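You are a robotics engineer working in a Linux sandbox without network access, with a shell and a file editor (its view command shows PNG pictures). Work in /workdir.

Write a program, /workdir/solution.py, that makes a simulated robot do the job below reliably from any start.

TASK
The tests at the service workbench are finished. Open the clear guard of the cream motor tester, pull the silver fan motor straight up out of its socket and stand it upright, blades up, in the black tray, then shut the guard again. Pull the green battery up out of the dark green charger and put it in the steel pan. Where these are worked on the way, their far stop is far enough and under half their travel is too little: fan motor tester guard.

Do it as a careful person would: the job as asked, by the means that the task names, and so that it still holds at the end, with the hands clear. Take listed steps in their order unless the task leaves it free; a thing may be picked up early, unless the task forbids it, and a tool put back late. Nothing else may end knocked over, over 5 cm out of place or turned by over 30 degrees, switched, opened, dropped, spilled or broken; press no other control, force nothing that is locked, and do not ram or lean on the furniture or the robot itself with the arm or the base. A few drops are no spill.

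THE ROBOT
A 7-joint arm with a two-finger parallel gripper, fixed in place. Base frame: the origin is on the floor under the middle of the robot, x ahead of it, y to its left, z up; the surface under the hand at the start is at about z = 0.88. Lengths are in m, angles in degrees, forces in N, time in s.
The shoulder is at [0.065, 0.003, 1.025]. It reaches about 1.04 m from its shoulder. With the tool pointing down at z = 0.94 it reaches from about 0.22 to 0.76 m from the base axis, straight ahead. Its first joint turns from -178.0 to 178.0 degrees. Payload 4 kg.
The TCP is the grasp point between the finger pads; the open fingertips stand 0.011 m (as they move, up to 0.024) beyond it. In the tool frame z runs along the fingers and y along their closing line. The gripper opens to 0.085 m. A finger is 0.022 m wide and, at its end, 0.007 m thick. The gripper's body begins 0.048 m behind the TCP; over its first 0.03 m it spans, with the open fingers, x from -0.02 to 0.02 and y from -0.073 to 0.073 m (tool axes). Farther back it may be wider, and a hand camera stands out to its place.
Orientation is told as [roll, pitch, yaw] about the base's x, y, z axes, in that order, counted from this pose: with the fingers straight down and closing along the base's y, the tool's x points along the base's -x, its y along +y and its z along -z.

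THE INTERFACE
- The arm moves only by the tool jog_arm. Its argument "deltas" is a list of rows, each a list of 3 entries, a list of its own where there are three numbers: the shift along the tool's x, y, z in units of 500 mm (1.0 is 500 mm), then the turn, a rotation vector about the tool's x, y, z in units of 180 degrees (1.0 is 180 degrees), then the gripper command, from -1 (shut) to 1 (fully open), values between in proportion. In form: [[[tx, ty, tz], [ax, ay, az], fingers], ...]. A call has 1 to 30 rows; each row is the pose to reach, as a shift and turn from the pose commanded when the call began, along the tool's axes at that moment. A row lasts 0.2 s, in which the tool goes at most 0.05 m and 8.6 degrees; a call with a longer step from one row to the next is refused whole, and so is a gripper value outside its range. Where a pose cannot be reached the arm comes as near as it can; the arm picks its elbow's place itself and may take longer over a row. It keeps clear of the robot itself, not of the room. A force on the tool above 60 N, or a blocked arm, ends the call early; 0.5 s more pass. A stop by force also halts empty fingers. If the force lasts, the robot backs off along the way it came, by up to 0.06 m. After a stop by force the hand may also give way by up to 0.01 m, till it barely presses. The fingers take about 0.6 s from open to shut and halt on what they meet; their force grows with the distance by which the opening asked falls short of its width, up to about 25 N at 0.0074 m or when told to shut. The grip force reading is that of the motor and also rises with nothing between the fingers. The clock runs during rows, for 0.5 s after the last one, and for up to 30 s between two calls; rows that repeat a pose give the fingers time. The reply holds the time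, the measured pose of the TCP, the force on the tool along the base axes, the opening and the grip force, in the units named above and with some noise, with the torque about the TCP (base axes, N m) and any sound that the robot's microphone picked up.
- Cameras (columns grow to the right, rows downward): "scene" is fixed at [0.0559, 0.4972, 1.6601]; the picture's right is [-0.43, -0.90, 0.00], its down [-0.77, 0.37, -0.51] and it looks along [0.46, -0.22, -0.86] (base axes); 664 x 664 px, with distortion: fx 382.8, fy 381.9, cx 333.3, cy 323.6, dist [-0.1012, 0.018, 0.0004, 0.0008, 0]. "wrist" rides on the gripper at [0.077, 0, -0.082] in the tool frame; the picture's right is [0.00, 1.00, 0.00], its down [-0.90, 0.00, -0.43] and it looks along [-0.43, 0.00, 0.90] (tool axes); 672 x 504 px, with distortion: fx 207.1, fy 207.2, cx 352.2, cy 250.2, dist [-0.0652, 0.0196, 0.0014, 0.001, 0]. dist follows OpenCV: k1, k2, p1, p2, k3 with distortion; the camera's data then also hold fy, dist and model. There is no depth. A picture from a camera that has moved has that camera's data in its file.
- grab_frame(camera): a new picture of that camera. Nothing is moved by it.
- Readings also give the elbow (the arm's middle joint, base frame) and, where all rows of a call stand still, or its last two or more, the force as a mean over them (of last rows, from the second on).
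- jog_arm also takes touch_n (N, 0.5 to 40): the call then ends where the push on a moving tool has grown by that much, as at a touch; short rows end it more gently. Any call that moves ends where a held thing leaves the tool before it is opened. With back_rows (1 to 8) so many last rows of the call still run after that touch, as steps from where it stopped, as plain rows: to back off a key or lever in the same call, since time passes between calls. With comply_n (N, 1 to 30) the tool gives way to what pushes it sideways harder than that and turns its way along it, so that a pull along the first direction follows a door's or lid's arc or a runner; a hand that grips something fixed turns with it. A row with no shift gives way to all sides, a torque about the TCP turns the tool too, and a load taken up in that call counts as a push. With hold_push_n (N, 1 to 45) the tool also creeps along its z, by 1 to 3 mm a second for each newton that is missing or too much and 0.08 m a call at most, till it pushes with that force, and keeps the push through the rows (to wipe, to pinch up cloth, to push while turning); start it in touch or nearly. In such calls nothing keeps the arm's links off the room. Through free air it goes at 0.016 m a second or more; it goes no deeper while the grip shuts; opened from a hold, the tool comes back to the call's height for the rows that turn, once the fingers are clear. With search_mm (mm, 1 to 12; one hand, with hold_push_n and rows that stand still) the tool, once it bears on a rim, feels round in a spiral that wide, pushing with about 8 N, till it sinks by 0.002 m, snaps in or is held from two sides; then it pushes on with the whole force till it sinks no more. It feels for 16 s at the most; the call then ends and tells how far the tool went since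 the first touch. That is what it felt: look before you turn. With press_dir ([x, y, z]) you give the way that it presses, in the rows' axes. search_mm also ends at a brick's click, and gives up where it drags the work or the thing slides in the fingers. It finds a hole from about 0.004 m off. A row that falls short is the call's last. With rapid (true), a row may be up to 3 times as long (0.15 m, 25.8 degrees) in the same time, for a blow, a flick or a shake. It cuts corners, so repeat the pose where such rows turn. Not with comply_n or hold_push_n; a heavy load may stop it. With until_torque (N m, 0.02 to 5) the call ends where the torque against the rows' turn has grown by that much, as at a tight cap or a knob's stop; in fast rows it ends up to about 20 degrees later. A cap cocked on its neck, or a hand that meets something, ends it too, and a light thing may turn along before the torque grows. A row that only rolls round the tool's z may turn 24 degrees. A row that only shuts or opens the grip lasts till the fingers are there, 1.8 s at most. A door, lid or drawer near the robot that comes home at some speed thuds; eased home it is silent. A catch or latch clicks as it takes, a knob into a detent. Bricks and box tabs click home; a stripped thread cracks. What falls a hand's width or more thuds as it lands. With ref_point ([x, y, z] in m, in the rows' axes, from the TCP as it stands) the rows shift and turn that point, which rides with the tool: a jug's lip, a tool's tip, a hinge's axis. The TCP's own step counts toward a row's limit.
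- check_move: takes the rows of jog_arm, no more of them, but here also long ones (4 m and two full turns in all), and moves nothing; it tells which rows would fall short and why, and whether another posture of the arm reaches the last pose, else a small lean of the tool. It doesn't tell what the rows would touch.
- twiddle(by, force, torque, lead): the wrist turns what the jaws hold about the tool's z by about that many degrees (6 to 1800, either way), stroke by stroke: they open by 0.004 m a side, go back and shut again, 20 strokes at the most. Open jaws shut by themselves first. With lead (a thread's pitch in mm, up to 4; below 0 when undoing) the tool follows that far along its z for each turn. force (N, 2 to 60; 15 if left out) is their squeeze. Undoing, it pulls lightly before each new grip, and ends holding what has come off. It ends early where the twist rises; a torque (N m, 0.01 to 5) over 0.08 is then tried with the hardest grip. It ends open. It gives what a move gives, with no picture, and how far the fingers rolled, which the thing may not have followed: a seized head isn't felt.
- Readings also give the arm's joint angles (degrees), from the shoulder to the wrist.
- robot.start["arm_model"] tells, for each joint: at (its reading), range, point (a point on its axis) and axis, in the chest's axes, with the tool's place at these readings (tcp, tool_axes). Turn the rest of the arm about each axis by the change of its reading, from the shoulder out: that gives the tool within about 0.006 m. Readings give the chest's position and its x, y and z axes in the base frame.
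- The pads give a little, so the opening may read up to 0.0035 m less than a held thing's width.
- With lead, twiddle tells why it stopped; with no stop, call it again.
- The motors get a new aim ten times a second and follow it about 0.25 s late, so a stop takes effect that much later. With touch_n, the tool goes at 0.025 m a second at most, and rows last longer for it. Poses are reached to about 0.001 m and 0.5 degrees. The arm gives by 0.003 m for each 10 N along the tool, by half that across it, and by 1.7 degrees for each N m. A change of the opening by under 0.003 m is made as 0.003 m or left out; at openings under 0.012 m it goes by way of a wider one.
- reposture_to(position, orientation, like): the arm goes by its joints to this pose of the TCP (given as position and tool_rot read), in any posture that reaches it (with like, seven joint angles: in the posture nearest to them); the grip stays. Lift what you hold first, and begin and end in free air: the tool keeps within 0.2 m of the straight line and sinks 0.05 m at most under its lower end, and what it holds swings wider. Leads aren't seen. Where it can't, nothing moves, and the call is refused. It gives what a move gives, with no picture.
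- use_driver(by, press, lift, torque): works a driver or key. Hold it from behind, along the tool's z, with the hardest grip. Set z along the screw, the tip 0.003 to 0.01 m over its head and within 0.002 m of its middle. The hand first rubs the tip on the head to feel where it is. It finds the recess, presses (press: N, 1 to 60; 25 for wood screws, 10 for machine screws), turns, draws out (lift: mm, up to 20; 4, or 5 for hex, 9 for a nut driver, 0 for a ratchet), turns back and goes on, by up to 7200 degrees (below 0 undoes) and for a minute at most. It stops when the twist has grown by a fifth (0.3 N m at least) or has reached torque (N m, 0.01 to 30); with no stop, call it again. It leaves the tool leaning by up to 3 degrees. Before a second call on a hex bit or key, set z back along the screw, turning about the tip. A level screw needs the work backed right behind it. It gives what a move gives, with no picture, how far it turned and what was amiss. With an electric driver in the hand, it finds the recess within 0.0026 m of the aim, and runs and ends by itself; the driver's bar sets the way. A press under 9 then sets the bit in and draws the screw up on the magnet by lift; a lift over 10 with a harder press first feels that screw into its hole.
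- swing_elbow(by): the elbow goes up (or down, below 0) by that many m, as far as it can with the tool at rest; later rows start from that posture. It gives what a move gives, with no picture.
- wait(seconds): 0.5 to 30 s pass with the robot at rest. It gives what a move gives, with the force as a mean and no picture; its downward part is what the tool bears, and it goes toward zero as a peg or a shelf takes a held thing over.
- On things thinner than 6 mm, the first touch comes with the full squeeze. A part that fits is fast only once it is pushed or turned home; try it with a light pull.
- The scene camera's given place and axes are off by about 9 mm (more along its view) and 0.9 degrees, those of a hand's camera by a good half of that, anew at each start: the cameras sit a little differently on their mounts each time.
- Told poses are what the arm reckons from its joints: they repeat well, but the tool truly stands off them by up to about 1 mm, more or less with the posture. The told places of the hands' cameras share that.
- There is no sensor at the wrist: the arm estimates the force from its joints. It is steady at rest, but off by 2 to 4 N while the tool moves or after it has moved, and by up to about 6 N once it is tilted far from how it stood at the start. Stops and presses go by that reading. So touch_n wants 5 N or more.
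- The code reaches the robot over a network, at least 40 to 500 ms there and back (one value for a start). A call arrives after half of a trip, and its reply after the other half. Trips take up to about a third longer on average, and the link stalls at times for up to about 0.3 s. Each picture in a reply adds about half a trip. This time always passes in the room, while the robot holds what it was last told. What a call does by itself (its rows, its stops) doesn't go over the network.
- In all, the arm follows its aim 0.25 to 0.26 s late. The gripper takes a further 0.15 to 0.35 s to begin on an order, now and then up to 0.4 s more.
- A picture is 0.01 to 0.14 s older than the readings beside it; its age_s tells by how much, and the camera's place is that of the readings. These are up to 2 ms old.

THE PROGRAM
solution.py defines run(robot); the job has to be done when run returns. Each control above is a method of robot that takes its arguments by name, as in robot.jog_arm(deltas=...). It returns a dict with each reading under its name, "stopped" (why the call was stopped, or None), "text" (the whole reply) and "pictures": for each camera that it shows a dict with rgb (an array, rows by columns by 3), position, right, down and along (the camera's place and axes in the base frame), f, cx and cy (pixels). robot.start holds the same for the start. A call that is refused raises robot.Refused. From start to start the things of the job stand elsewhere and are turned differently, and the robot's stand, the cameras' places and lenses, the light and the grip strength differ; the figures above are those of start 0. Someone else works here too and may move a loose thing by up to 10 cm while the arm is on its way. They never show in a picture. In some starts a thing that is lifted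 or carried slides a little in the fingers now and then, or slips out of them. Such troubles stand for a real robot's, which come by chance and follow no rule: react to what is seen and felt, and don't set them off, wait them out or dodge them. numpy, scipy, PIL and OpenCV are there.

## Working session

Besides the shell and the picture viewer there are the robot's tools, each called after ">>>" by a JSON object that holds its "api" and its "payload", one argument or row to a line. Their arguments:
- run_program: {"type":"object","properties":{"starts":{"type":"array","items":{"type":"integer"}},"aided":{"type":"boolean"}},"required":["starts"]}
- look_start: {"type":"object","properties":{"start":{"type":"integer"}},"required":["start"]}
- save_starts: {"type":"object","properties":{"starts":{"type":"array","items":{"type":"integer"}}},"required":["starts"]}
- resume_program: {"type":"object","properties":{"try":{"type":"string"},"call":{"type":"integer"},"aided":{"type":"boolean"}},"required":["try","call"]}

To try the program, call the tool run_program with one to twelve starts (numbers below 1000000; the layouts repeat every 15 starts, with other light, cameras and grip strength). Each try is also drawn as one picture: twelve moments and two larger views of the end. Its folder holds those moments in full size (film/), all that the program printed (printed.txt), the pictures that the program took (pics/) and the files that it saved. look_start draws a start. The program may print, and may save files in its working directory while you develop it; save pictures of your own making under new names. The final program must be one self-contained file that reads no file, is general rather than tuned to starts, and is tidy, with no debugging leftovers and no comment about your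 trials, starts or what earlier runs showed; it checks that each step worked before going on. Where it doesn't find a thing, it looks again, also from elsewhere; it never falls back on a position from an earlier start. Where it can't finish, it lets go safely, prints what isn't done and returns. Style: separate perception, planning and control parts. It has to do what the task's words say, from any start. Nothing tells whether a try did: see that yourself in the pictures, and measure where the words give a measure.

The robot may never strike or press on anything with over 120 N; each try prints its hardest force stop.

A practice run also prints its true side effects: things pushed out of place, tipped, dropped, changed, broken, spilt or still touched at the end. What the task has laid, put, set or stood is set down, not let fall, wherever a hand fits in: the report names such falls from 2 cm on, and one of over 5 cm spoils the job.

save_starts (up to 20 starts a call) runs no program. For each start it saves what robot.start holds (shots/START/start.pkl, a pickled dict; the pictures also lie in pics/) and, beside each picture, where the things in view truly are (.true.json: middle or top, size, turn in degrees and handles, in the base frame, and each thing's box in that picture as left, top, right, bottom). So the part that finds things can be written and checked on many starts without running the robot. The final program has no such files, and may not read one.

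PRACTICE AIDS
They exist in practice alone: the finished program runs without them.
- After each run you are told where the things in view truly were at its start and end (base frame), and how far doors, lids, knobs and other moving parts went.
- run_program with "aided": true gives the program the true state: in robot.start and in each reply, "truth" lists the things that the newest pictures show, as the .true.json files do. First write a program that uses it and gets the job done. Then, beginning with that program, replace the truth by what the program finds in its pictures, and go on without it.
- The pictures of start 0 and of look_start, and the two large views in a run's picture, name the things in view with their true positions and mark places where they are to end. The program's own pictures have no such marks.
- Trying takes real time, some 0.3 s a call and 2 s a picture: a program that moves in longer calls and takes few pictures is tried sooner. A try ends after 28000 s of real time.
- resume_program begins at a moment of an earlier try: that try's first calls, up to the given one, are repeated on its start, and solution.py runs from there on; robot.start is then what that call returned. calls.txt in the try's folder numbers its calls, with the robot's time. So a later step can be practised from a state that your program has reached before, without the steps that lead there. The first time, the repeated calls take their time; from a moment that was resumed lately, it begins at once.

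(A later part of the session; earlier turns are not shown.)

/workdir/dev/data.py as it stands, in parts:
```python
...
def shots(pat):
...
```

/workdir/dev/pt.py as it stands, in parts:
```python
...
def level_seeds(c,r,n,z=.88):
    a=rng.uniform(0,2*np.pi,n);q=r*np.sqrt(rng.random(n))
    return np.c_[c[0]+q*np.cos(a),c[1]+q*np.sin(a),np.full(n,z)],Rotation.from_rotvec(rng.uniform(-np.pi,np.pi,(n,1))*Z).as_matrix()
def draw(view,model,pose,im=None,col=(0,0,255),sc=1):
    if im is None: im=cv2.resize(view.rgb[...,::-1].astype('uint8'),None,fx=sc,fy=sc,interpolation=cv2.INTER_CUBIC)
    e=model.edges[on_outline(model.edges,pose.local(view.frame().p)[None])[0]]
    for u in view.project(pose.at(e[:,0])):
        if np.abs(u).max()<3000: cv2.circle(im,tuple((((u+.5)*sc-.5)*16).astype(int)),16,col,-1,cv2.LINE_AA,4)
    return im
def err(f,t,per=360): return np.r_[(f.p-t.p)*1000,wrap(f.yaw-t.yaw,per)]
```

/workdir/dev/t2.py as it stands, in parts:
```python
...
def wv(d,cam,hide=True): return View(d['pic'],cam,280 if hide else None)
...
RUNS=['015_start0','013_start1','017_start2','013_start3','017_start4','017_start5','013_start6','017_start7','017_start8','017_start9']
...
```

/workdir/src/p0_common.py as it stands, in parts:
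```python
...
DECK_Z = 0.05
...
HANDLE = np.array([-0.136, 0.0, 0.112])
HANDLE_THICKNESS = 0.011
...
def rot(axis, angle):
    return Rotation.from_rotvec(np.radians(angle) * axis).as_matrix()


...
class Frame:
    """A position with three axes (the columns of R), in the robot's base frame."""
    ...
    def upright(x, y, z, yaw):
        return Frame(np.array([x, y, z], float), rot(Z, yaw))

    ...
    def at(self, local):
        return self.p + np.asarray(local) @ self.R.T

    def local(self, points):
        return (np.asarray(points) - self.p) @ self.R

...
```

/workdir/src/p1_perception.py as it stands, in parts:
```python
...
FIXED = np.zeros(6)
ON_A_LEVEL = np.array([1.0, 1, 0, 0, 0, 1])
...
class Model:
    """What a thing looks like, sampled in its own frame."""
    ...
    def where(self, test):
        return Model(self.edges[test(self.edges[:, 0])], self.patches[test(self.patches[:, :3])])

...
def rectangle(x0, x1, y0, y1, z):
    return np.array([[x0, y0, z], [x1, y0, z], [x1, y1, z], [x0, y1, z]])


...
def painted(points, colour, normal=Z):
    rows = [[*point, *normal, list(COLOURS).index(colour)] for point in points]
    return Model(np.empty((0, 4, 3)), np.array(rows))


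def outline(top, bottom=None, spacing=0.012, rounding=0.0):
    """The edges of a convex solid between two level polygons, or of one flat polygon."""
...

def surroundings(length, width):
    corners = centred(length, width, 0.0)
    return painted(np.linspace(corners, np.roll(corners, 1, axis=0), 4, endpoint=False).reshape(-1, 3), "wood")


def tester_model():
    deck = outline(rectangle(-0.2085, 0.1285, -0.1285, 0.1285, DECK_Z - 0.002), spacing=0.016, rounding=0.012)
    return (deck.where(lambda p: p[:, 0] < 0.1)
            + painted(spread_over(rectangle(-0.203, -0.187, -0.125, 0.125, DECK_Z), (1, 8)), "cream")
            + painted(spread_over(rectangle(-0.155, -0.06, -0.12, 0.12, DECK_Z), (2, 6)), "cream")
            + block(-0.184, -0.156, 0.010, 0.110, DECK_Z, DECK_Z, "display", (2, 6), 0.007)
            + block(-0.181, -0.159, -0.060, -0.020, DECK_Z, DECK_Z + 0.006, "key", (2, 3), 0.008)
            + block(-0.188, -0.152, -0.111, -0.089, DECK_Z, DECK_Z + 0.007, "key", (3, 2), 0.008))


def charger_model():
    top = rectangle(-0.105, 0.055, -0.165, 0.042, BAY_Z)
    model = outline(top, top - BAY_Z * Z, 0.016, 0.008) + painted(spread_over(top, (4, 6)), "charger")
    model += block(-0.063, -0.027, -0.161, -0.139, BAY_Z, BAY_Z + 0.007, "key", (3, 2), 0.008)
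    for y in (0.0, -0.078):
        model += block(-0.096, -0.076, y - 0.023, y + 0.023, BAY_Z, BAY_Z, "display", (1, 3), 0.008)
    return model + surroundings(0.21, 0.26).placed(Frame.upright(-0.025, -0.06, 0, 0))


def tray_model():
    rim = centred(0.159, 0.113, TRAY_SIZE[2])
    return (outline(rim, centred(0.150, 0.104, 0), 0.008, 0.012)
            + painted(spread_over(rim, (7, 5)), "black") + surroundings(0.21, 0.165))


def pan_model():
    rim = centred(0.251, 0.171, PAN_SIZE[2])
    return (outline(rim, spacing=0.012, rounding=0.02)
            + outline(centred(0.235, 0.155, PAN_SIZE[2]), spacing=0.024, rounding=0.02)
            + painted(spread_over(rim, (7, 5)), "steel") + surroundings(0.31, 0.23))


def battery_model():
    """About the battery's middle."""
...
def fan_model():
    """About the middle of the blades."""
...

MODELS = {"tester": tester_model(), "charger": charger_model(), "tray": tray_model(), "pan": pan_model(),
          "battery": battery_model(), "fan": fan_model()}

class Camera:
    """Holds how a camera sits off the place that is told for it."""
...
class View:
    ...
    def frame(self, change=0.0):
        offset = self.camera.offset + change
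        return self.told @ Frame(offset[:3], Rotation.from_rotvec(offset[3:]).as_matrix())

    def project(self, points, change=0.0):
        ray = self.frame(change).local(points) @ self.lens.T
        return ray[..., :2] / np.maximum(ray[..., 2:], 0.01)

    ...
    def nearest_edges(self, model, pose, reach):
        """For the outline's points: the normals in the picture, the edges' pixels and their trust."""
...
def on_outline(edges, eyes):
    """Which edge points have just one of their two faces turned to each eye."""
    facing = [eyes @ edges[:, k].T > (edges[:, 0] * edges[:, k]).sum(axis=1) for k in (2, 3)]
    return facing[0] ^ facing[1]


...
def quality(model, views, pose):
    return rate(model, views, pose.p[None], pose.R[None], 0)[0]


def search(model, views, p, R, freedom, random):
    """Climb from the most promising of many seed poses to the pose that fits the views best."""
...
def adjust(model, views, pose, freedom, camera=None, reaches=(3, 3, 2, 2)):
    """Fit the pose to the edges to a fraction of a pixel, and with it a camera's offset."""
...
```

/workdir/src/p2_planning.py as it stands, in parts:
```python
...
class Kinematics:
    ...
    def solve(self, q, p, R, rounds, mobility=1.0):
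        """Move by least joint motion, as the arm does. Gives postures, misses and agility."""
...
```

```bash
cd /workdir && cat dev/aided_job.py dev/mk_aided.sh dev/data.py dev/pt.py dev/t1.py dev/t2.py dev/show2.py
```

```text
# ---- development: truth-driven job ----
import pickle
np.set_printoptions(precision=3,suppress=True,linewidth=200)
class Job:
    def __init__(s, robot):
        if 'scene' not in robot.start.get('pictures',{}): r=robot.grab_frame(camera='scene'); robot.start['pictures']=r['pictures']; robot.start['truth']=r['truth']
        s.robot=robot; s.arm=Arm(robot); s.planner=Planner(robot.start); s.T={}; s.F={}; s.n=0; s.angle=0
        s.note(robot.start)
        if 'tester' not in s.F: s.shot('init','scene')
    def note(s,r):
        for t in r['truth']: s.T[t['name']]=t
        old=s.F; s.F={k:Frame.upright(*v) for k,v in frames(s.T).items()}
        for k in ('tray','pan'):
            if k in old and np.linalg.norm(old[k].p-s.F[k].p)>0.002: print('MOVED',k,old[k].p,s.F[k].p,'%.0f'%wrap(s.F[k].yaw-old[k].yaw),'t',s.arm.reply['time'],'tcp',s.arm.pose.p)
    def shot(s,tag,cam='wrist'):
        r=s.robot.grab_frame(camera=cam); s.note(r)
        pickle.dump(dict(pictures=r['pictures'],truth=r['truth'],all=dict(s.T),p=s.arm.pose.p,R=s.arm.pose.R,q=s.arm.joints,opening=s.arm.opening),open(f'{s.n:02d}_{tag}.pkl','wb')); s.n+=1
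    def log(s,tag):
        l=s.arm.reply
        print(tag,'t%.0f'%l['time'],s.arm.pose.p,'F',s.arm.force.round(1),'op',l['opening'],l['stopped'] and l['stopped'][:60] or '',*[x for x in l['text'].split('\n') if 'sound' in x or 'hear' in x or 'out of reach' in x])
    def st(s,n):
        t=s.T[n]; print('  ',n[-5:],t.get('centre'),t.get('yaw'),'tilt',t.get('tilt'))
    def rel(s,n):
        t=s.T[n]; print((s.arm.pose.local(t['centre'])*1000).round().astype(int),t['tilt'],end='; ')
    def obstacles(s,*skip):
        o=tester_obstacles(s.F['tester'],s.angle)
        if 'deck' in skip:o=[Box(b.frame.shifted(-.02*Z),b.half) for b in o[:2]]+o[2:]
        if 'guard' in skip:o=o[:2]
        o+=[Box.standing(s.F['tray'],TRAY_SIZE)]*('tray' not in skip)+[Box.standing(s.F['pan'],PAN_SIZE)]
        o+=[Box.within(s.F['tester'],[-.3,.25,0],[-.15,.45,.16])]
        return o
    def go(s,options,*skip):
        o,q=s.planner.choose(options,s.obstacles(*skip),s.arm.joints)
        for via in s.planner.route(s.arm.joints,q,s.obstacles()+[Box.within(Frame.upright(0,0,0,0),[-2,-2,0],[2,2,1.0])]):
            for hop in s.planner.hops(s.arm.joints,via):
                if not s.arm.reposture(s.planner.kinematics.pose(hop),hop): s.log('REPOSTURE')
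        if s.planner.safety<.6: print('safety %.2f'%s.planner.safety)
        return o
    def must(s,ok,tag):
        if not ok: s.log('FAILED '+tag); raise Unfinished(tag)
    def guard(s,a0,a1):
        A=s.arm;T=s.F['tester']
        style=s.go(guard_options(T,a0,a1),'guard').detail
        s.shot('handle'); A.set_fingers(.032)
        s.must(A.follow([handle_pose(T,a0,style).backed(.03)]),'pre')
        s.must(not A.feel(handle_pose(T,a0,style)),'handle')
        A.set_fingers(0,True)
        arc=[handle_pose(T,a,style) for a in np.linspace(a0,a1,20)]
        s.must(A.follow(arc[1:-1],step=.02,bound=True),'arc')
        ok=A.follow([handle_pose(T,a1+(1 if a1>a0 else -2),style)],step=.003,bound=True,touch_n=15)
        A.set_fingers(.032); A.follow([handle_pose(T,a1,style).backed(.13)]); A.set_fingers(.085); s.angle=a1
        s.shot('guard'); s.shot('guard_s','scene'); abs(s.T['fan motor tester guard']['now']-a1)>1 and print('GUARD',s.T['fan motor tester guard']['now'])
    def look(s,name,local,d,**kw):
        s.go(look_options(s.F[name].at(local),d,**kw)); s.shot('look_'+name); s.shot('look_s','scene')
    def motor(s):
        A=s.arm; s.look('tray',[0,0,.02],.3)
        m=s.F['motor']; ap=motor_approach(m); grip=m.inverse()@ap[-1]; up=m.shifted(.03*Z)
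        s.go(motor_delivery(up,grip,s.F['tray'],ap+[up@grip]),'tray','deck'); s.shot('motor_hi')
        s.must(A.follow(ap[:2]),'ap'); s.shot('motor_pre')
        s.must(A.follow(ap[2:3]),'ap'); t=A.feel(ap[3]); t and s.log('touched going in')
        A.set_fingers(0,True); s.shot('motor_grip')
        s.rel('fan motor'); ok=A.follow([A.commanded.shifted(.03*Z)],step=.005,bound=True); A.rest(); s.shot('motor_up'); s.shot('motor_up_s','scene'); s.rel('fan motor')
        s.must(ok and A.opening>.06,'lift')
        for k in range(3):
            tray=s.F['tray']; now=A.commanded@grip.inverse(); now=Frame.upright(*now.p,now.yaw)
            o,_=s.planner.choose(motor_delivery(now,grip,tray),s.obstacles('tray'),A.joints,stay=True)
            if k==0: s.must(A.follow(o.poses[:6],step=.02),'carry'); s.shot('motor_mid'); s.shot('motor_mid_s','scene'); s.rel('fan motor'); s.must(A.follow(o.poses[6:12],step=.02),'carry')
            else: s.must(A.follow(o.poses[:12],step=.02),'carry')
            s.shot('motor_over'); s.shot('motor_over_s','scene')
            if np.linalg.norm(s.F['tray'].p-tray.p)<.002: break
        s.rel('fan motor'); place=o.detail; print('side %.0f'%wrap(place.yaw-tray.yaw),end=' ')
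        down=tipped(place,MOTOR_TIP)@grip
        s.must(A.follow([down.shifted(.045*Z)],step=.01),'tip')
        t=A.feel(down.shifted(-.008*Z),6); print('touch %s dz %.1f'%(t,1000*(A.pose.p-down.p)[2])); s.shot('motor_down')
        A.set_fingers(.085); s.shot('motor_free'); s.st('fan motor')
        t=A.feel(o.poses[-3],8); t and s.log('back touched')
        A.follow(o.poses[-2:-1]); s.shot('motor_left'); A.follow(o.poses[-1:]); s.shot('motor_done'); s.shot('motor_done_s','scene'); s.st('fan motor')
    def battery(s):
        A=s.arm; s.look('pan',[0,0,.03],.33); s.look('battery',[0,0,.03],.27)
        b=s.F['battery']; up=b.shifted(.05*Z); opts=[]
        for g,c in battery_grasps(b):
            grip=b.inverse()@g; new=battery_delivery(up,grip,s.F['pan'],[g.backed(.16),g,up@grip],c); opts+=new
        o=s.go(opts); g=o.poses[1]; grip=b.inverse()@g; s.shot('bat_hi')
        s.must(A.follow([g.backed(.07)]),'pre'); s.shot('bat_pre'); A.set_fingers(.07)
        s.must(A.follow([g.backed(.04)]),'pre'); s.must(not A.feel(g),'at'); A.set_fingers(0,True); s.shot('bat_grip')
        s.rel('tool battery')
        ok=A.follow([up@grip],step=.008,bound=True); A.rest(); s.shot('bat_up'); s.shot('bat_up_s','scene'); s.rel('tool battery')
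        s.must(ok and A.opening>.04,'lift')
        for k in range(3):
            pan=s.F['pan']; now=A.commanded@grip.inverse(); now=Frame.upright(*now.p,now.yaw)
            o,_=s.planner.choose(battery_delivery(now,grip,pan),s.obstacles(),A.joints,stay=True)
            s.must(A.follow(o.poses[:12],step=.02),'carry'); s.shot('bat_over'); s.shot('bat_over_s','scene'); s.rel('tool battery')
            if np.linalg.norm(s.F['pan'].p-pan.p)<.002: break
        down=o.poses[-2]; s.must(A.follow([down.shifted(.03*Z)],step=.01),'down')
        t=A.feel(down.shifted(-.008*Z),6); print('touch %s dz %.1f'%(t,1000*(A.pose.p-down.p)[2])); s.shot('bat_down')
        A.set_fingers(.07); A.follow([o.poses[-1]]); A.set_fingers(.085); s.shot('bat_done'); s.shot('bat_done_s','scene')
def run(robot):
    j=Job(robot); T=j.F['tester']
    for step in (lambda:(j.look('tester',[-.04,0,.05],.36,headings=[T.yaw+a for a in(-30,0,30)]),j.look('tester',[-.04,0,.05],.3,headings=[T.yaw+a for a in(-120,-90,90,120)]),j.guard(0,95)),j.motor,lambda:j.guard(95,0),j.battery):
        try: step()
        except Unfinished as e:
            print('UNFINISHED',e); j.shot('fail'); j.shot('fail_s','scene'); j.st('fan motor'); j.st('tool battery'); return
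cd /workdir; (cat src/p0_common.py src/p2_planning.py src/p3_control.py; sed -n '/^def frames/,$p' dev/layouts.py; cat dev/aided_job.py) > solution.py
import sys,glob,pickle,re;sys.path.insert(0,'/workdir/dev')
from layouts import *
from cam import *
exec(open('/workdir/src/p0_common.py').read())
def shots(pat):
    for f in sorted(glob.glob(f'/workdir/runs/{pat}.pkl')):
        d=pickle.load(open(f,'rb'))
        if 'all' not in d: continue
        d['name']=f[14:-4]; d['kind'],d['pic']=list(d['pictures'].items())[0]
        s=int(re.search(r'start(\d+)',f).group(1)); d['start']=s
        d['F']={k:Frame.upright(*v) for k,v in frames(d['all']).items()}
        d['F']['charger']=d['F']['tester']@Frame.upright(.125,-.355,0,0)
        yield d
from data import *
import time
exec(open('/workdir/src/p1_perception.py').read())
np.set_printoptions(precision=1,suppress=True,linewidth=200)
rng=np.random.default_rng(0)
def level_seeds(c,r,n,z=.88):
    a=rng.uniform(0,2*np.pi,n);q=r*np.sqrt(rng.random(n))
    return np.c_[c[0]+q*np.cos(a),c[1]+q*np.sin(a),np.full(n,z)],Rotation.from_rotvec(rng.uniform(-np.pi,np.pi,(n,1))*Z).as_matrix()
def draw(view,model,pose,im=None,col=(0,0,255),sc=1):
    if im is None: im=cv2.resize(view.rgb[...,::-1].astype('uint8'),None,fx=sc,fy=sc,interpolation=cv2.INTER_CUBIC)
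    e=model.edges[on_outline(model.edges,pose.local(view.frame().p)[None])[0]]
    for u in view.project(pose.at(e[:,0])):
        if np.abs(u).max()<3000: cv2.circle(im,tuple((((u+.5)*sc-.5)*16).astype(int)),16,col,-1,cv2.LINE_AA,4)
    return im
def err(f,t,per=360): return np.r_[(f.p-t.p)*1000,wrap(f.yaw-t.yaw,per)]
from pt import *
for s in range(15):
    d,L=layout(s);T={k:Frame.upright(*v) for k,v in L.items()};T['charger']=T['tester']@Frame.upright(.125,-.355,0,0)
    t0=time.time();v=View(d['pictures']['scene'],Camera(.009,.9));o=[]
    for k in('tester','charger','tray','pan'):
        f=search(MODELS[k],[v],*level_seeds((.15,0),.8,100000),ON_A_LEVEL,rng)
        e=err(f,T[k],180 if k in('tray','pan') else 360);o.append('%s %4.0f %4.0f %4.0f q%.2f'%(k,e[0],e[1],e[3],quality(MODELS[k],[v],f)))
    print(s,' | '.join(o),'%.1fs'%(time.time()-t0))
from pt import *
def wv(d,cam,hide=True): return View(d['pic'],cam,280 if hide else None)
def tilt_seeds(c,r,n,tilt):
    p,R=level_seeds(c,r,n,c[2]);p[:,2]+=rng.normal(size=n)*.005
    return p,Rotation.from_rotvec(rng.normal(size=(n,3))*[tilt,tilt,0]).as_matrix()@R
def calibrate(run):
    cam=Camera(.005,.5);D=[next(shots(f'{run}/{k}*')) for k in('00','02','04')];V=[wv(d,cam) for d in D];T=D[0]['F']['tester']
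    f=search(MODELS['tester'],V[:2],*level_seeds(T.p,.06,20000),ON_A_LEVEL,rng);e0=err(f,T)
    f=adjust(MODELS['tester'],V[:2],f,ON_A_LEVEL,cam,(7,6,5,4,3,2,2));e1=err(f,T)
    f=adjust(MODELS['tester'],V,f,ON_A_LEVEL,cam,(4,3,2,2))
    return cam,V,f,T,e0,e1
RUNS=['015_start0','013_start1','017_start2','013_start3','017_start4','017_start5','013_start6','017_start7','017_start8','017_start9']
if __name__=='__main__':
  for run in RUNS:
    cam,V,f,T,e0,e1=calibrate(run)
    print(run[4:],e0[[0,1,3]],e1[[0,1,3]],err(f,T)[[0,1,3]],'cam',cam.offset[:3]*1000,np.degrees(cam.offset[3:]),np.round([quality(MODELS['tester'],[v],f) for v in V],2)*100)
    o=[]
    for k,tag in(('tray','look_tray'),('pan','look_pan'),('charger','look_battery')):
        d=next(shots(f'{run}/*{tag}'));v=wv(d,cam);t=d['F'][k]
        g=search(MODELS[k],[v],*level_seeds(t.p,.15,20000),ON_A_LEVEL,rng);g=adjust(MODELS[k],[v],g,ON_A_LEVEL)
        o.append('%s %s q%.2f'%(k,err(g,t,180)[[0,1,3]],quality(MODELS[k],[v],g)))
    D=[next(shots(f'{run}/*{k}')) for k in('look_battery','bat_hi')];V=[wv(d,cam) for d in D];t=D[0]['F']['battery'].shifted(.025*Z)
    g=search(MODELS['battery'],V,*tilt_seeds(t.p,.1,40000,.2),ANYHOW,rng);g=adjust(MODELS['battery'],V,g,ANYHOW)
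    o.append('bat %s t%.0f q%.2f'%(err(g,t,180),np.degrees(np.arccos(g.R[2,2])),quality(MODELS['battery'],V,g)))
    D=[next(shots(f'{run}/*{k}')) for k in('motor_hi','motor_pre')];V=[wv(d,cam) for d in D];t=D[0]['F']['motor'].shifted(.066*Z)
    g=search(MODELS['fan'],V,*tilt_seeds(t.p,.1,40000,.2),ANYHOW,rng);g=adjust(MODELS['fan'],V,g,ANYHOW)
    o.append('fan %s t%.0f q%.2f'%(T.local(g.p)*1000-[0,0,116],np.degrees(np.arccos(g.R[2,2])),quality(MODELS['fan'],V,g)))
    print('    ',' '.join(o))
import pickle,sys,numpy as np,cv2,glob
n=int(sys.argv[1]); sc=float(sys.argv[2]); ims=[]
for t in sys.argv[3:]:
    for f in sorted(glob.glob(f'/workdir/runs/{t}.pkl')):
        im=list(pickle.load(open(f,'rb'))['pictures'].values())[0]['rgb'][...,::-1].copy()
        im=cv2.resize(im,None,fx=sc,fy=sc,interpolation=cv2.INTER_AREA if sc<1 else cv2.INTER_CUBIC)
        cv2.putText(im,f[14:-4],(5,16),0,.5,(0,0,255),1); ims.append(im)
H=max(i.shape[0] for i in ims);W=max(i.shape[1] for i in ims)
ims=[cv2.copyMakeBorder(i,0,H-i.shape[0],0,W-i.shape[1],0) for i in ims]
while len(ims)%n: ims.append(ims[0]*0)
cv2.imwrite('/workdir/dev/v.png',np.vstack([np.hstack(ims[i:i+n]) for i in range(0,len(ims),n)]))
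```

```bash
cd /workdir && cat dev/layouts.py dev/cam.py; ls runs shots; ls runs/017_start2; python dev/show2.py 3 0.7 '017_start5/00*' '017_start5/02*' '017_start5/04*' '017_start5/01*' '017_start5/05*' '017_start5/06*'
```

```text
import json,pickle,numpy as np
def layout(s):
    d=pickle.load(open(f'/workdir/shots/{s}/start.pkl','rb'));T={}
    for c in ('wrist','scene'):
        for t in json.load(open(f'/workdir/shots/{s}/pics/000_{c}.true.json'))['things']: T[t['name']]=t
    return d,frames(T)
def frames(T):
    o={}
    if 'fan motor tester guard' in T:
        g=T['fan motor tester guard'];a=g['axis'];yaw=np.degrees(np.arctan2(-a[0],a[1]));c,s=np.cos(np.radians(yaw)),np.sin(np.radians(yaw))
        o['tester']=(g['pivot'][0]-.106*c,g['pivot'][1]-.106*s,.88,yaw)
    for n,k in (('tray','tray'),('red pan','pan')):
        if n in T:o[k]=(*T[n]['top'][:2],.88,T[n]['yaw'])
    for n,k in (('tool battery','battery'),('fan motor','motor')):
        if n in T:o[k]=(*T[n]['centre'][:2],T[n]['foot_top_z'][0],T[n]['yaw']+90)
    return o
import pickle,glob,numpy as np,cv2
from scipy.spatial.transform import Rotation as Rot
class Cam:
    def __init__(s,c,corr=None):
        s.rgb=c['rgb'];s.R=Rot.from_matrix(np.array([c['right'],c['down'],c['along']]).T).as_matrix();s.p=np.array(c['position'],float)
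        s.f=np.array([c['f'],c['fy']]);s.c=np.array([c['cx'],c['cy']]);s.d=np.array(c['dist'])
        if corr is not None:
            s.p=s.p+s.R@corr[:3]; s.R=s.R@Rot.from_rotvec(corr[3:]).as_matrix()
    def proj(s,P):
        q=(np.asarray(P)-s.p)@s.R;z=np.maximum(q[...,2],1e-3);x=q[...,0]/z;y=q[...,1]/z;r=x*x+y*y;k1,k2,p1,p2,k3=s.d
        return np.stack([x*k+2*p1*x*y+p2*(r+2*x*x),y*k+p1*(r+2*y*y)+2*p2*x*y],-1)*s.f+s.c
    def ray(s,uv):
        K=np.array([[s.f[0],0,s.c[0]],[0,s.f[1],s.c[1]],[0,0,1]])
        n=cv2.undistortPointsIter(np.asarray(uv,float).reshape(-1,1,2),K,s.d,None,None,(3,50,1e-9)).reshape(-1,2)
        d=np.c_[n,np.ones(len(n))]@s.R.T;return d/np.linalg.norm(d,axis=1)[:,None]
    def onz(s,uv,z):
        d=s.ray(uv);return s.p+d*((z-s.p[2])/d[:,2])[:,None]
def load(run,t):
    return list(pickle.load(open(sorted(glob.glob(f'{run}/{t}*.pkl'))[0],'rb'))['pictures'].values())[0]
def rect(cam,o,u,v,ur,vr,res=0.0004,grid=0.02,gamma=1):
    us=np.arange(ur[0],ur[1],res);vs=np.arange(vr[1],vr[0],-res)
    P=np.array(o)+us[None,:,None]*np.array(u)+vs[:,None,None]*np.array(v)
    m=cam.proj(P).astype(np.float32)
    im=cv2.remap(cam.rgb[...,::-1].copy(),m[...,0],m[...,1],cv2.INTER_CUBIC)
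    im=(255*(im/255.)**gamma).astype('uint8')
    ov=im.copy()
    for g in np.arange(np.ceil(ur[0]/grid)*grid,ur[1],grid):
        x=int(round((g-ur[0])/res));cv2.line(ov,(x,0),(x,len(vs)),(255,0,0),1);cv2.putText(im,f'{g*1000:.0f}',(x-10,12),0,.4,(0,0,255),1)
    for g in np.arange(np.ceil(vr[0]/grid)*grid,vr[1],grid):
        y=int(round((vr[1]-g)/res));cv2.line(ov,(0,y),(len(us),y),(255,0,0),1);cv2.putText(im,f'{g*1000:.0f}',(0,y+4),0,.4,(0,0,255),1)
    return cv2.addWeighted(im,.8,ov,.2,0)
runs:
002_start14
003_start14
004_start3
005_start3
006_start3
007_start3
008_start3
009_start0
010_start0
011_start0
012_start0
013_start1
013_start3
013_start6
014_start0
015_start0
015_start2
015_start6
016_start0
017_start2
017_start4
017_start5
017_start7
017_start8
017_start9

shots:
0
1
10
11
12
13
14
2
3
4
5
6
7
8
9
00_look_tester.pkl
01_look_s.pkl
02_look_tester.pkl
03_look_s.pkl
04_handle.pkl
05_guard.pkl
06_guard_s.pkl
07_look_tray.pkl
08_look_s.pkl
09_motor_hi.pkl
10_motor_pre.pkl
11_motor_grip.pkl
12_motor_up.pkl
13_motor_up_s.pkl
14_motor_mid.pkl
15_motor_mid_s.pkl
16_motor_over.pkl
17_motor_over_s.pkl
18_motor_down.pkl
19_motor_free.pkl
20_motor_left.pkl
21_motor_done.pkl
22_motor_done_s.pkl
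23_handle.pkl
24_guard.pkl
25_guard_s.pkl
26_look_pan.pkl
27_look_s.pkl
28_look_battery.pkl
29_look_s.pkl
30_bat_hi.pkl
31_bat_pre.pkl
32_bat_grip.pkl
33_bat_up.pkl
34_bat_up_s.pkl
35_bat_over.pkl
36_bat_over_s.pkl
37_bat_down.pkl
38_bat_done.pkl
39_bat_done_s.pkl
calls.txt
film
film.png
pics
printed.txt
solution.py
```

View /workdir/dev/v.png

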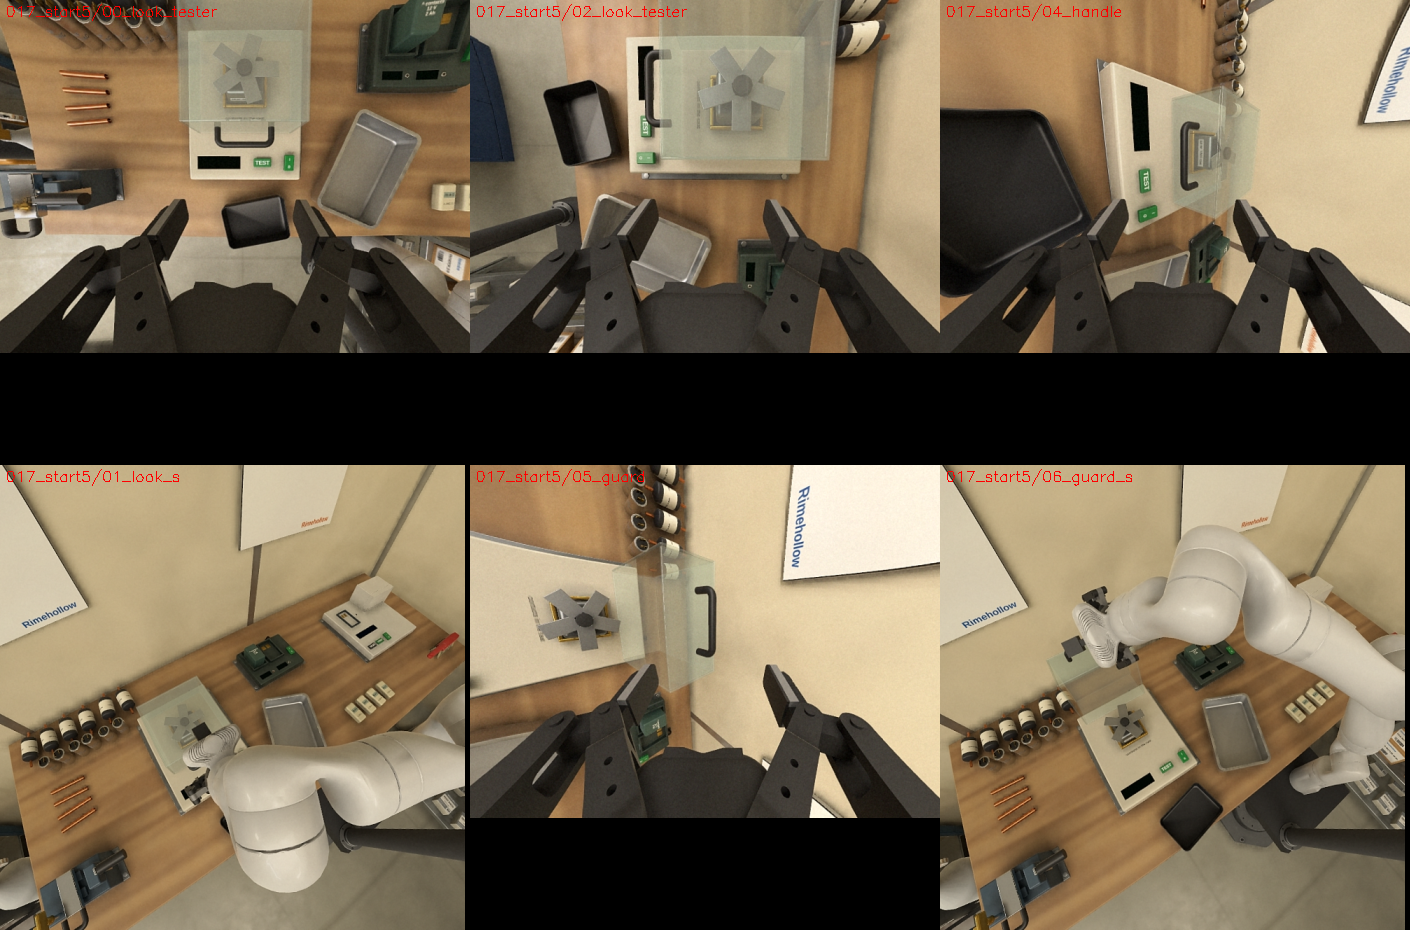

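```bash
cd /workdir && cat > dev/t3.py <<'EOF'
from t2 import *
from scipy.optimize import least_squares
def reconcile(model,views,poses,camera):
    pts=model.edges[::4,0]
    want=[v.project(f.at(pts)) for v,f in zip(views,poses)]
    def pose(x): return poses[0]@Frame.upright(x[0],x[1],0,x[2])
    def res(x): return np.r_[np.concatenate([(v.project(pose(x).at(pts),x[3:])-w).ravel() for v,w in zip(views,want)])/3,(camera.offset+x[3:])/camera.doubt]
    x=least_squares(res,np.zeros(9),x_scale=[.01,.01,1]+[.01]*6).x
    camera.offset+=x[3:]; return pose(x)
if __name__=='__main__':
  M=MODELS['tester'];ims=[]
  for run in RUNS:
    cam=Camera(.005,.5);D=[next(shots(f'{run}/{k}*')) for k in('00','02','04')];V=[wv(d,cam) for d in D];T=D[0]['F']['tester']
    P=[search(M,[v],*level_seeds(T.p,.06,20000),ON_A_LEVEL,rng) for v in V[:2]]
    f=reconcile(M,V[:2],P,cam);e0=err(f,T)
    f=adjust(M,V[:2],f,ON_A_LEVEL,cam,(4,3,2,2));e1=err(f,T)
    f=adjust(M,V,f,ON_A_LEVEL,cam,(4,3,2,2))
    print(run[4:],*[err(p,T)[[0,1,3]] for p in P],e0[[0,1,3]],e1[[0,1,3]],err(f,T)[[0,1,3]],'cam',cam.offset[:3]*1000,np.degrees(cam.offset[3:]),np.round([quality(M,[v],f) for v in V],2)*100)
    if run in('017_start5','017_start2'):
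        for v in V:
            im=draw(v,M,f,sc=2);c=(v.project(f.at([-.1,0,.05]))*2).astype(int);im=cv2.copyMakeBorder(im,300,300,300,300,0);ims.append(im[c[1]+50:c[1]+550,c[0]+50:c[0]+550])
  cv2.imwrite('/workdir/dev/v.png',np.vstack([np.hstack(ims[:3]),np.hstack(ims[3:])]))
EOF
cd dev && python t3.py
```

```text
start0 [ 2.7  2.5 -0.6] [ 1.5  2.1 -0.7] [ 2.3  1.2 -0.7] [ 1.1  0.8 -0.8] [ 1.1  0.3 -1.3] cam [-1.5 -1.2 -3.7] [-0.6  0.3  0.5] [81. 58. 57.]
start1 [-0.   6.9 -0.1] [-9.6  0.9 -0.3] [-1.9 -0.8 -0.2] [-0.7  1.   0.1] [-1.2  0.7 -0.6] cam [-0.6 -3.8 -5.9] [ 0.3 -0.   0.8] [77. 67. 59.]
start2 [ 1.4  1.  -0.1] [-0.8  7.3  0. ] [-5.2  2.4 -0.1] [-1.2  1.2 -0.3] [-1.   1.  -0.9] cam [-3.3 -4.4  9.6] [-0.6  0.2  0.6] [82. 69. 62.]
start3 [-3.5  1.8  0.9] [-2.4 -3.1  0.7] [0.8 0.1 0.8] [1.2 0.4 0.6] [ 0.6 -0.1 -0.3] cam [-2.4 -5.1  0.2] [-0.1  0.5  1. ] [82. 64. 61.]
start4 [ 4.4  3.2 -0.1] [-2.   4.5 -0.3] [-0.2 -1.1 -0.3] [-0.8 -0.9 -0.3] [-1.3 -0.4 -0.9] cam [ 0.8 -0.9  1.1] [0.2 0.5 0.7] [82. 64. 60.]
start5 [3.4 5.7 0.1] [-4.8  5.2  0.2] [-0.4  1.3  0.1] [ 1.6  0.  -0.3] [ 1.3 -0.1 -0.6] cam [5.4 1.6 4. ] [-0.  -0.3  0.5] [80. 58. 62.]
start6 [-5.1 11.1  0.3] [-12.9   3.4  -0.4] [-3.8  1.3 -0.1] [0.6 0.  0. ] [-0.  -0.  -0.7] cam [ 1.4 -4.6  5.1] [0.5 0.5 1.1] [78. 67. 58.]
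start7 [1.1 0.4 0. ] [-4.3  4.1 -0.3] [-3.9 -0.5 -0.2] [-1.1 -1.  -0.3] [-1.3 -1.  -0.6] cam [-1.2 -0.7  2. ] [-0.7  0.2  0.4] [78. 67. 62.]
start8 [4.7 4.1 0.3] [-0.7  7.7 -0.2] [-2.1  1.3  0.1] [ 1.   0.1 -0.3] [ 0.6  0.4 -0.2] cam [-1.2  4.1  5.9] [ 0.1  0.1 -0.1] [79. 59. 63.]
start9 [ 5.9 -0.2  0.9] [ 2.5  4.5 -0.1] [-0.3  1.6  0.3] [-0.2 -1.7  0.2] [-0.4 -1.1 -0.6] cam [-0.5  0.8  5.5] [-0.   0.2  0.7] [82. 68. 64.]
```

View /workdir/dev/v.png

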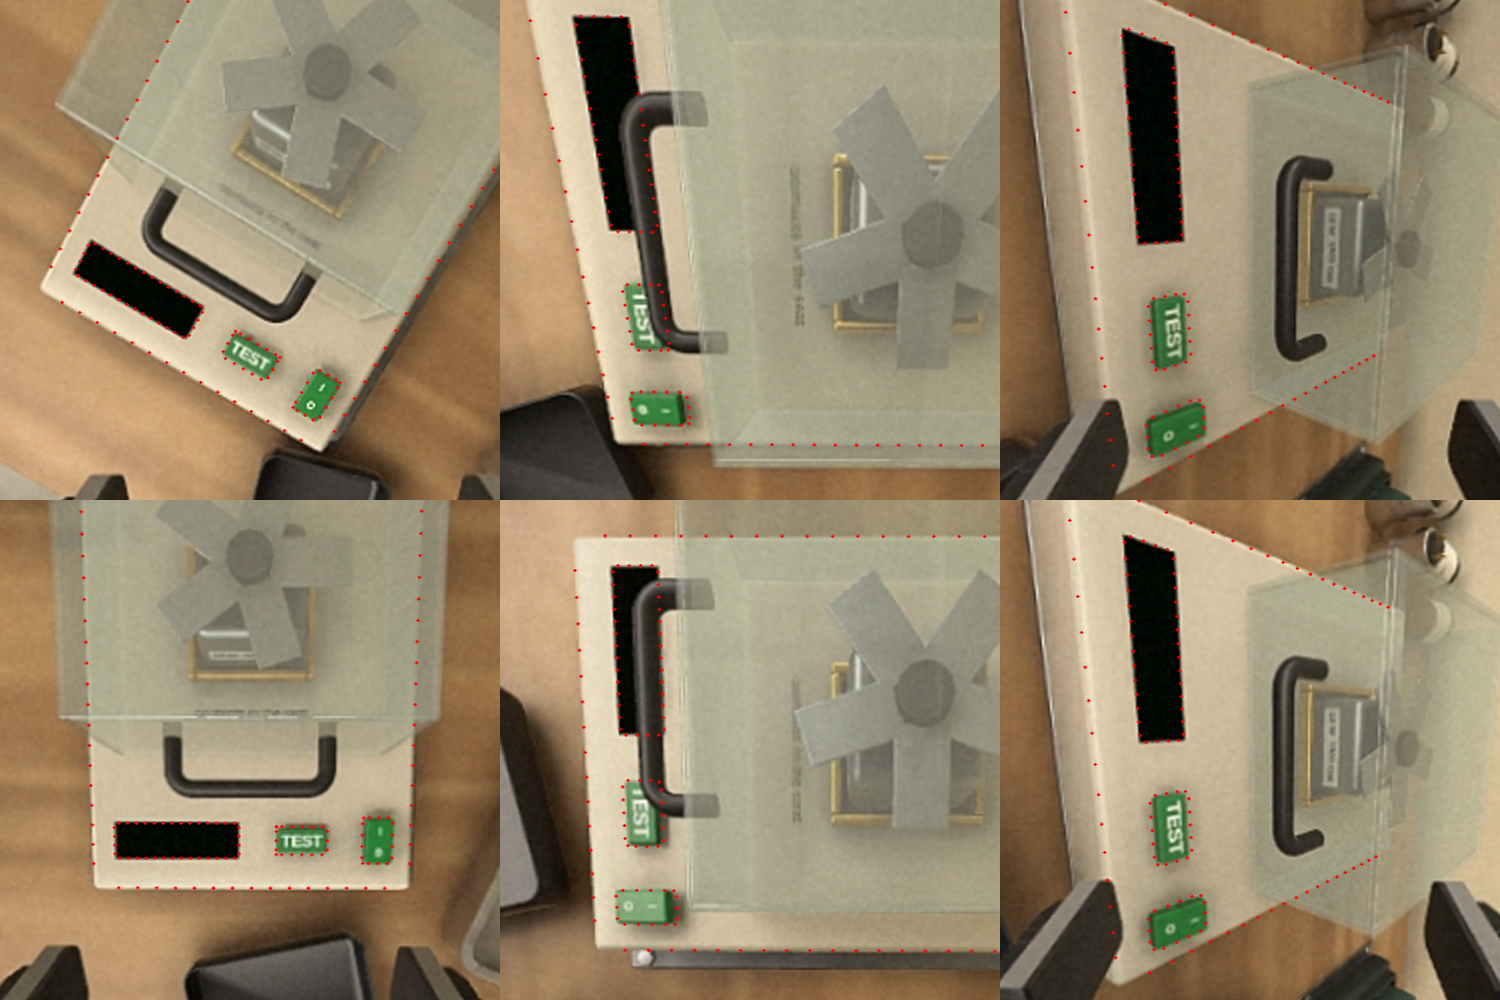

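```bash
cd /workdir && python - <<'EOF'
s=open('src/p1_perception.py').read()
s=s.replace('''def surroundings(''','''def rod(start, end, radius, colour, spacing=0.008):
    """A round bar that lies level."""
    start, end = np.array(start), np.array(end)
    length = np.linalg.norm(end - start)
    along, count = (end - start) / length, round(length / spacing)
    axis = start + (np.arange(count)[:, None] + 0.5) / count * (end - start)
    rows = [[point + radius * rot(along, a) @ Z, along, rot(along, a - 15) @ Z, rot(along, a + 15) @ Z]
            for point in axis for a in range(0, 360, 30)]
    return Model(np.array(rows), np.empty((0, 7))) + painted(axis, colour) + painted(axis, colour, -Z)


def surroundings(''')
s=s.replace('''    deck = outline(rectangle(-0.2085, 0.1285, -0.1285, 0.1285, DECK_Z - 0.002), spacing=0.016, rounding=0.012)
    return (deck.where(lambda p: p[:, 0] < 0.1)''','''    top = rectangle(-0.2085, 0.1285, -0.1285, 0.1285, DECK_Z - 0.002)
    deck = outline(top, top * [1, 1, 0], 0.016, 0.012)
    return (deck.where(lambda p: (p[:, 0] < 0.1) & (p[:, 2] > 0.04))''')
s=s.replace('''def charger_model''','''def handle_model():
    radius = HANDLE_THICKNESS / 2
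    model = rod(HANDLE - 0.038 * Y, HANDLE + 0.038 * Y, radius, "black")
    for y in (-0.05, 0.05):
        model += rod(HANDLE + [0.010, y, 0], HANDLE + [0.030, y, 0], radius, "black", 0.005)
    return model


def charger_model''')
s=s.replace('''MODELS = {"tester": tester_model(), "charger": charger_model(), "tray": tray_model(), "pan": pan_model(),
          "battery": battery_model(), "fan": fan_model()}''','''MODELS = {"tester": tester_model(), "handle": handle_model(), "charger": charger_model(), "tray": tray_model(),
          "pan": pan_model(), "battery": battery_model(), "fan": fan_model()}''')
open('src/p1_perception.py','w').write(s)
EOF
cat > dev/t4.py <<'EOF'
from t3 import *
def resid(model,samples,reach=2.5):
    "per straight edge: offset (mm) that fits best"
    e=model.edges;key=np.round(np.c_[e[:,1],e[:,0]-(e[:,0]*e[:,1]).sum(1,keepdims=True)*e[:,1]],4)+0.
    keys,inv=np.unique(key,axis=0,return_inverse=True);rows={k:[] for k in range(len(keys))}
    for v,f in samples:
        idx=np.flatnonzero(on_outline(e,f.local(v.frame().p)[None])[0]);pts,n,px,tr=v.nearest_edges(model,f,reach)
        u=v.project(f.at(pts));m=((px-u)*n).sum(1);J=np.stack([((v.project(f.at(pts+1e-3*a))-u)*n).sum(1) for a in np.eye(3)],1)
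        for i,mm,j,t in zip(idx,m,J,tr):
            if t>.3: rows[inv[i]].append([*j,mm])
    for k,r in rows.items():
        if len(r)<25: continue
        r=np.array(r);w=np.ones(len(r))
        for _ in range(5):
            x=np.linalg.solve(r[:,:3].T*w@r[:,:3]+np.eye(3)*len(r)*.01,r[:,:3].T*w@r[:,3]);w=1/(1+((r[:,:3]@x-r[:,3])/.6)**2)
        print(keys[k][:3].round(1),keys[k][3:]*1000,len(r),'->',x,'w %.2f'%w.mean())
def calib(run):
    M=MODELS['tester']+MODELS['handle']
    cam=Camera(.005,.5);D=[next(shots(f'{run}/{k}*')) for k in('00','02','04')];V=[wv(d,cam) for d in D];T=D[0]['F']['tester']
    P=[search(MODELS['tester'],[v],*level_seeds(T.p,.06,10000),ON_A_LEVEL,rng) for v in V[:2]]
    f=reconcile(M,V[:2],P,cam)
    f=adjust(M,V[:2],f,ON_A_LEVEL,cam,(4,3,2,2));e1=err(f,T)
    f=adjust(M,V,f,ON_A_LEVEL,cam,(4,3,2,2))
    print(run[4:],e1[[0,1,3]],err(f,T)[[0,1,3]],'cam',cam.offset[:3]*1000,np.degrees(cam.offset[3:]),np.round([quality(MODELS[k],[v],f) for k in('tester','handle') for v in V],2)*100)
    return cam,V,f,T
if __name__=='__main__':
  S=[];M=MODELS['tester']+MODELS['handle'];C={}
  for run in RUNS:
    cam,V,f,T=calib(run);adjust(M,V,T,FIXED,cam);S+=[(v,T) for v in V];C[run]=cam.offset
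  pickle.dump(C,open('/workdir/dev/cams.pk','wb'))
  resid(M,S)
EOF
cd dev && python t4.py
```

```text
start0 [ 0.5  0.6 -0.8] [ 0.8  0.7 -0.5] cam [ 0.4 -1.2 -4.1] [-0.6  0.3 -0.3] [81. 58. 58. 74. 53. 75.]
start1 [-0.6  1.   0.1] [-1.   0.7 -0.3] cam [ 0.1 -3.2 -5.7] [0.4 0.  0.4] [77. 67. 59. 78. 57. 77.]
start2 [-1.   1.1 -0.4] [-0.8  0.8 -0.5] cam [-2.5 -3.7 10. ] [-0.5  0.3  0.2] [82. 69. 60. 71. 56. 74.]
start3 [0.8 0.5 0.6] [ 0.1 -0.4 -0.4] cam [-1.  -6.1 -1.3] [-0.4  0.2  1. ] [81. 64. 61. 71. 55. 71.]
start4 [-0.9 -0.6 -0.3] [-1.2 -0.1 -0.7] cam [ 1.5 -2.1 -0.3] [-0.1  0.5  0.4] [81. 64. 60. 71. 56. 74.]
start5 [ 1.2  0.1 -0.2] [ 0.9  0.  -0.4] cam [5.8 0.6 2.8] [-0.3 -0.3  0.2] [81. 58. 62. 70. 53. 70.]
start6 [0.4 0.2 0.1] [-0.   0.2 -0.6] cam [ 3.3 -6.9  4.2] [0.1 0.3 0.8] [78. 66. 60. 61. 57. 84.]
start7 [-1.4 -0.9 -0.3] [-1.3 -0.8 -0.3] cam [-0.4 -0.8  2. ] [-0.7  0.2  0.1] [79. 67. 63. 75. 59. 82.]
start8 [ 0.6 -0.2 -0.3] [ 0.3 -0.2 -0.3] cam [-0.6  3.7  5. ] [-0.1  0.  -0.2] [79. 59. 63. 69. 54. 71.]
start9 [ 0.1 -1.6  0.1] [-0.3 -1.1 -0.5] cam [0.4 0.4 5. ] [-0.1  0.1  0.5] [82. 68. 64. 71. 59. 71.]
[-1.  0.  0.] [  0. -89.  50.] 61 -> [-0.  -0.7  0. ] w 0.72
[-1.  0.  0.] [  0. -20.  50.] 42 -> [-0.  -0.5  0.4] w 0.80
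[-1.  0.  0.] [  0. -20.  56.] 42 -> [-0.  -0.3 -0.5] w 0.81
[-1.  0.  0.] [  0. 110.  50.] 120 -> [ 0.  -0.5 -0.5] w 0.70
[-1.  0.  0.] [  0.  128.5  48. ] 570 -> [-0.   0.4 -0.3] w 0.69
[ 0. -1.  0.] [-208.5    0.    48. ] 300 -> [-0.8  0.  -0.6] w 0.77
[ 0. -1.  0.] [-188.    0.   57.] 60 -> [ 0.  -0.   1.2] w 0.85
[ 0. -1.  0.] [-184.     0.    49.9] 133 -> [ 0.9 -0.   0.6] w 0.74
[ 0. -1.  0.] [-184.    0.   50.] 280 -> [ 0.3 -0.   0.7] w 0.76
[ 0. -1.  0.] [-181.    0.   50.] 48 -> [ 1.6 -0.   1. ] w 0.85
[ 0. -1.  0.] [-181.    0.   56.] 100 -> [ 1.5 -0.   0.1] w 0.83
[0. 1. 0.] [-159.    0.   50.] 69 -> [-0.2  0.   1. ] w 0.50
[0. 1. 0.] [-159.    0.   56.] 65 -> [ 0.7  0.  -1.7] w 0.73
[0. 1. 0.] [-156.     0.    49.9] 222 -> [ 0.1  0.  -0.5] w 0.62
[0. 1. 0.] [-156.    0.   50.] 180 -> [ 0.4 -0.   1. ] w 0.71
[0. 1. 0.] [-152.    0.   50.] 47 -> [-1.1  0.   2.6] w 0.60
[0. 1. 0.] [-141.5    0.   112. ] 99 -> [-0.2  0.   0.2] w 0.89
[0. 1. 0.] [-140.8    0.   114.8] 100 -> [-0.6  0.   0.2] w 0.80
[0. 1. 0.] [-138.8    0.   107.2] 100 -> [-0.1 -0.  -0.1] w 0.84
[0. 1. 0.] [-133.2    0.   116.8] 100 -> [ 0.  -0.   0.1] w 0.85
[0. 1. 0.] [-131.2    0.   109.2] 100 -> [-0.1  0.  -0. ] w 0.82
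[0. 1. 0.] [-130.5    0.   112. ] 100 -> [-0.1 -0.   0.6] w 0.88
[1. 0. 0.] [   0.  -128.5   48. ] 432 -> [-0.  -0.2 -0.2] w 0.73
[1. 0. 0.] [   0. -111.   57.] 80 -> [ 0.  -0.3 -0.2] w 0.74
[1. 0. 0.] [  0. -60.  50.] 27 -> [ 0.   0.1 -0.1] w 0.81
[1. 0. 0.] [  0. -60.  56.] 61 -> [ 0.   0.2 -0.9] w 0.80
[1. 0. 0.] [  0.  -55.5 112. ] 80 -> [ 0.   0.  -0.4] w 0.71
[1. 0. 0.] [  0.  -54.8 114.8] 36 -> [ 0.   0.2 -0.3] w 0.81
[1. 0. 0.] [  0.  -45.2 109.2] 39 -> [-0.   0.2 -0. ] w 0.87
[1. 0. 0.] [  0.  -44.5 112. ] 72 -> [-0.   0.5 -0. ] w 0.73
[1. 0. 0.] [ 0.  10.  49.9] 64 -> [-0.   1.1  0.5] w 0.73
[1. 0. 0.] [ 0. 10. 50.] 40 -> [ 0.   0.7 -0.2] w 0.75
[1. 0. 0.] [  0.   44.5 112. ] 56 -> [-0. -0. -0.] w 0.71
[1. 0. 0.] [  0.   45.2 109.2] 64 -> [ 0.  -0.5 -0.4] w 0.66
[1. 0. 0.] [  0.   54.8 114.8] 64 -> [ 0.   0.2 -0.4] w 0.79
[1. 0. 0.] [  0.   55.5 112. ] 56 -> [ 0.  -0.1 -0.3] w 0.72
```

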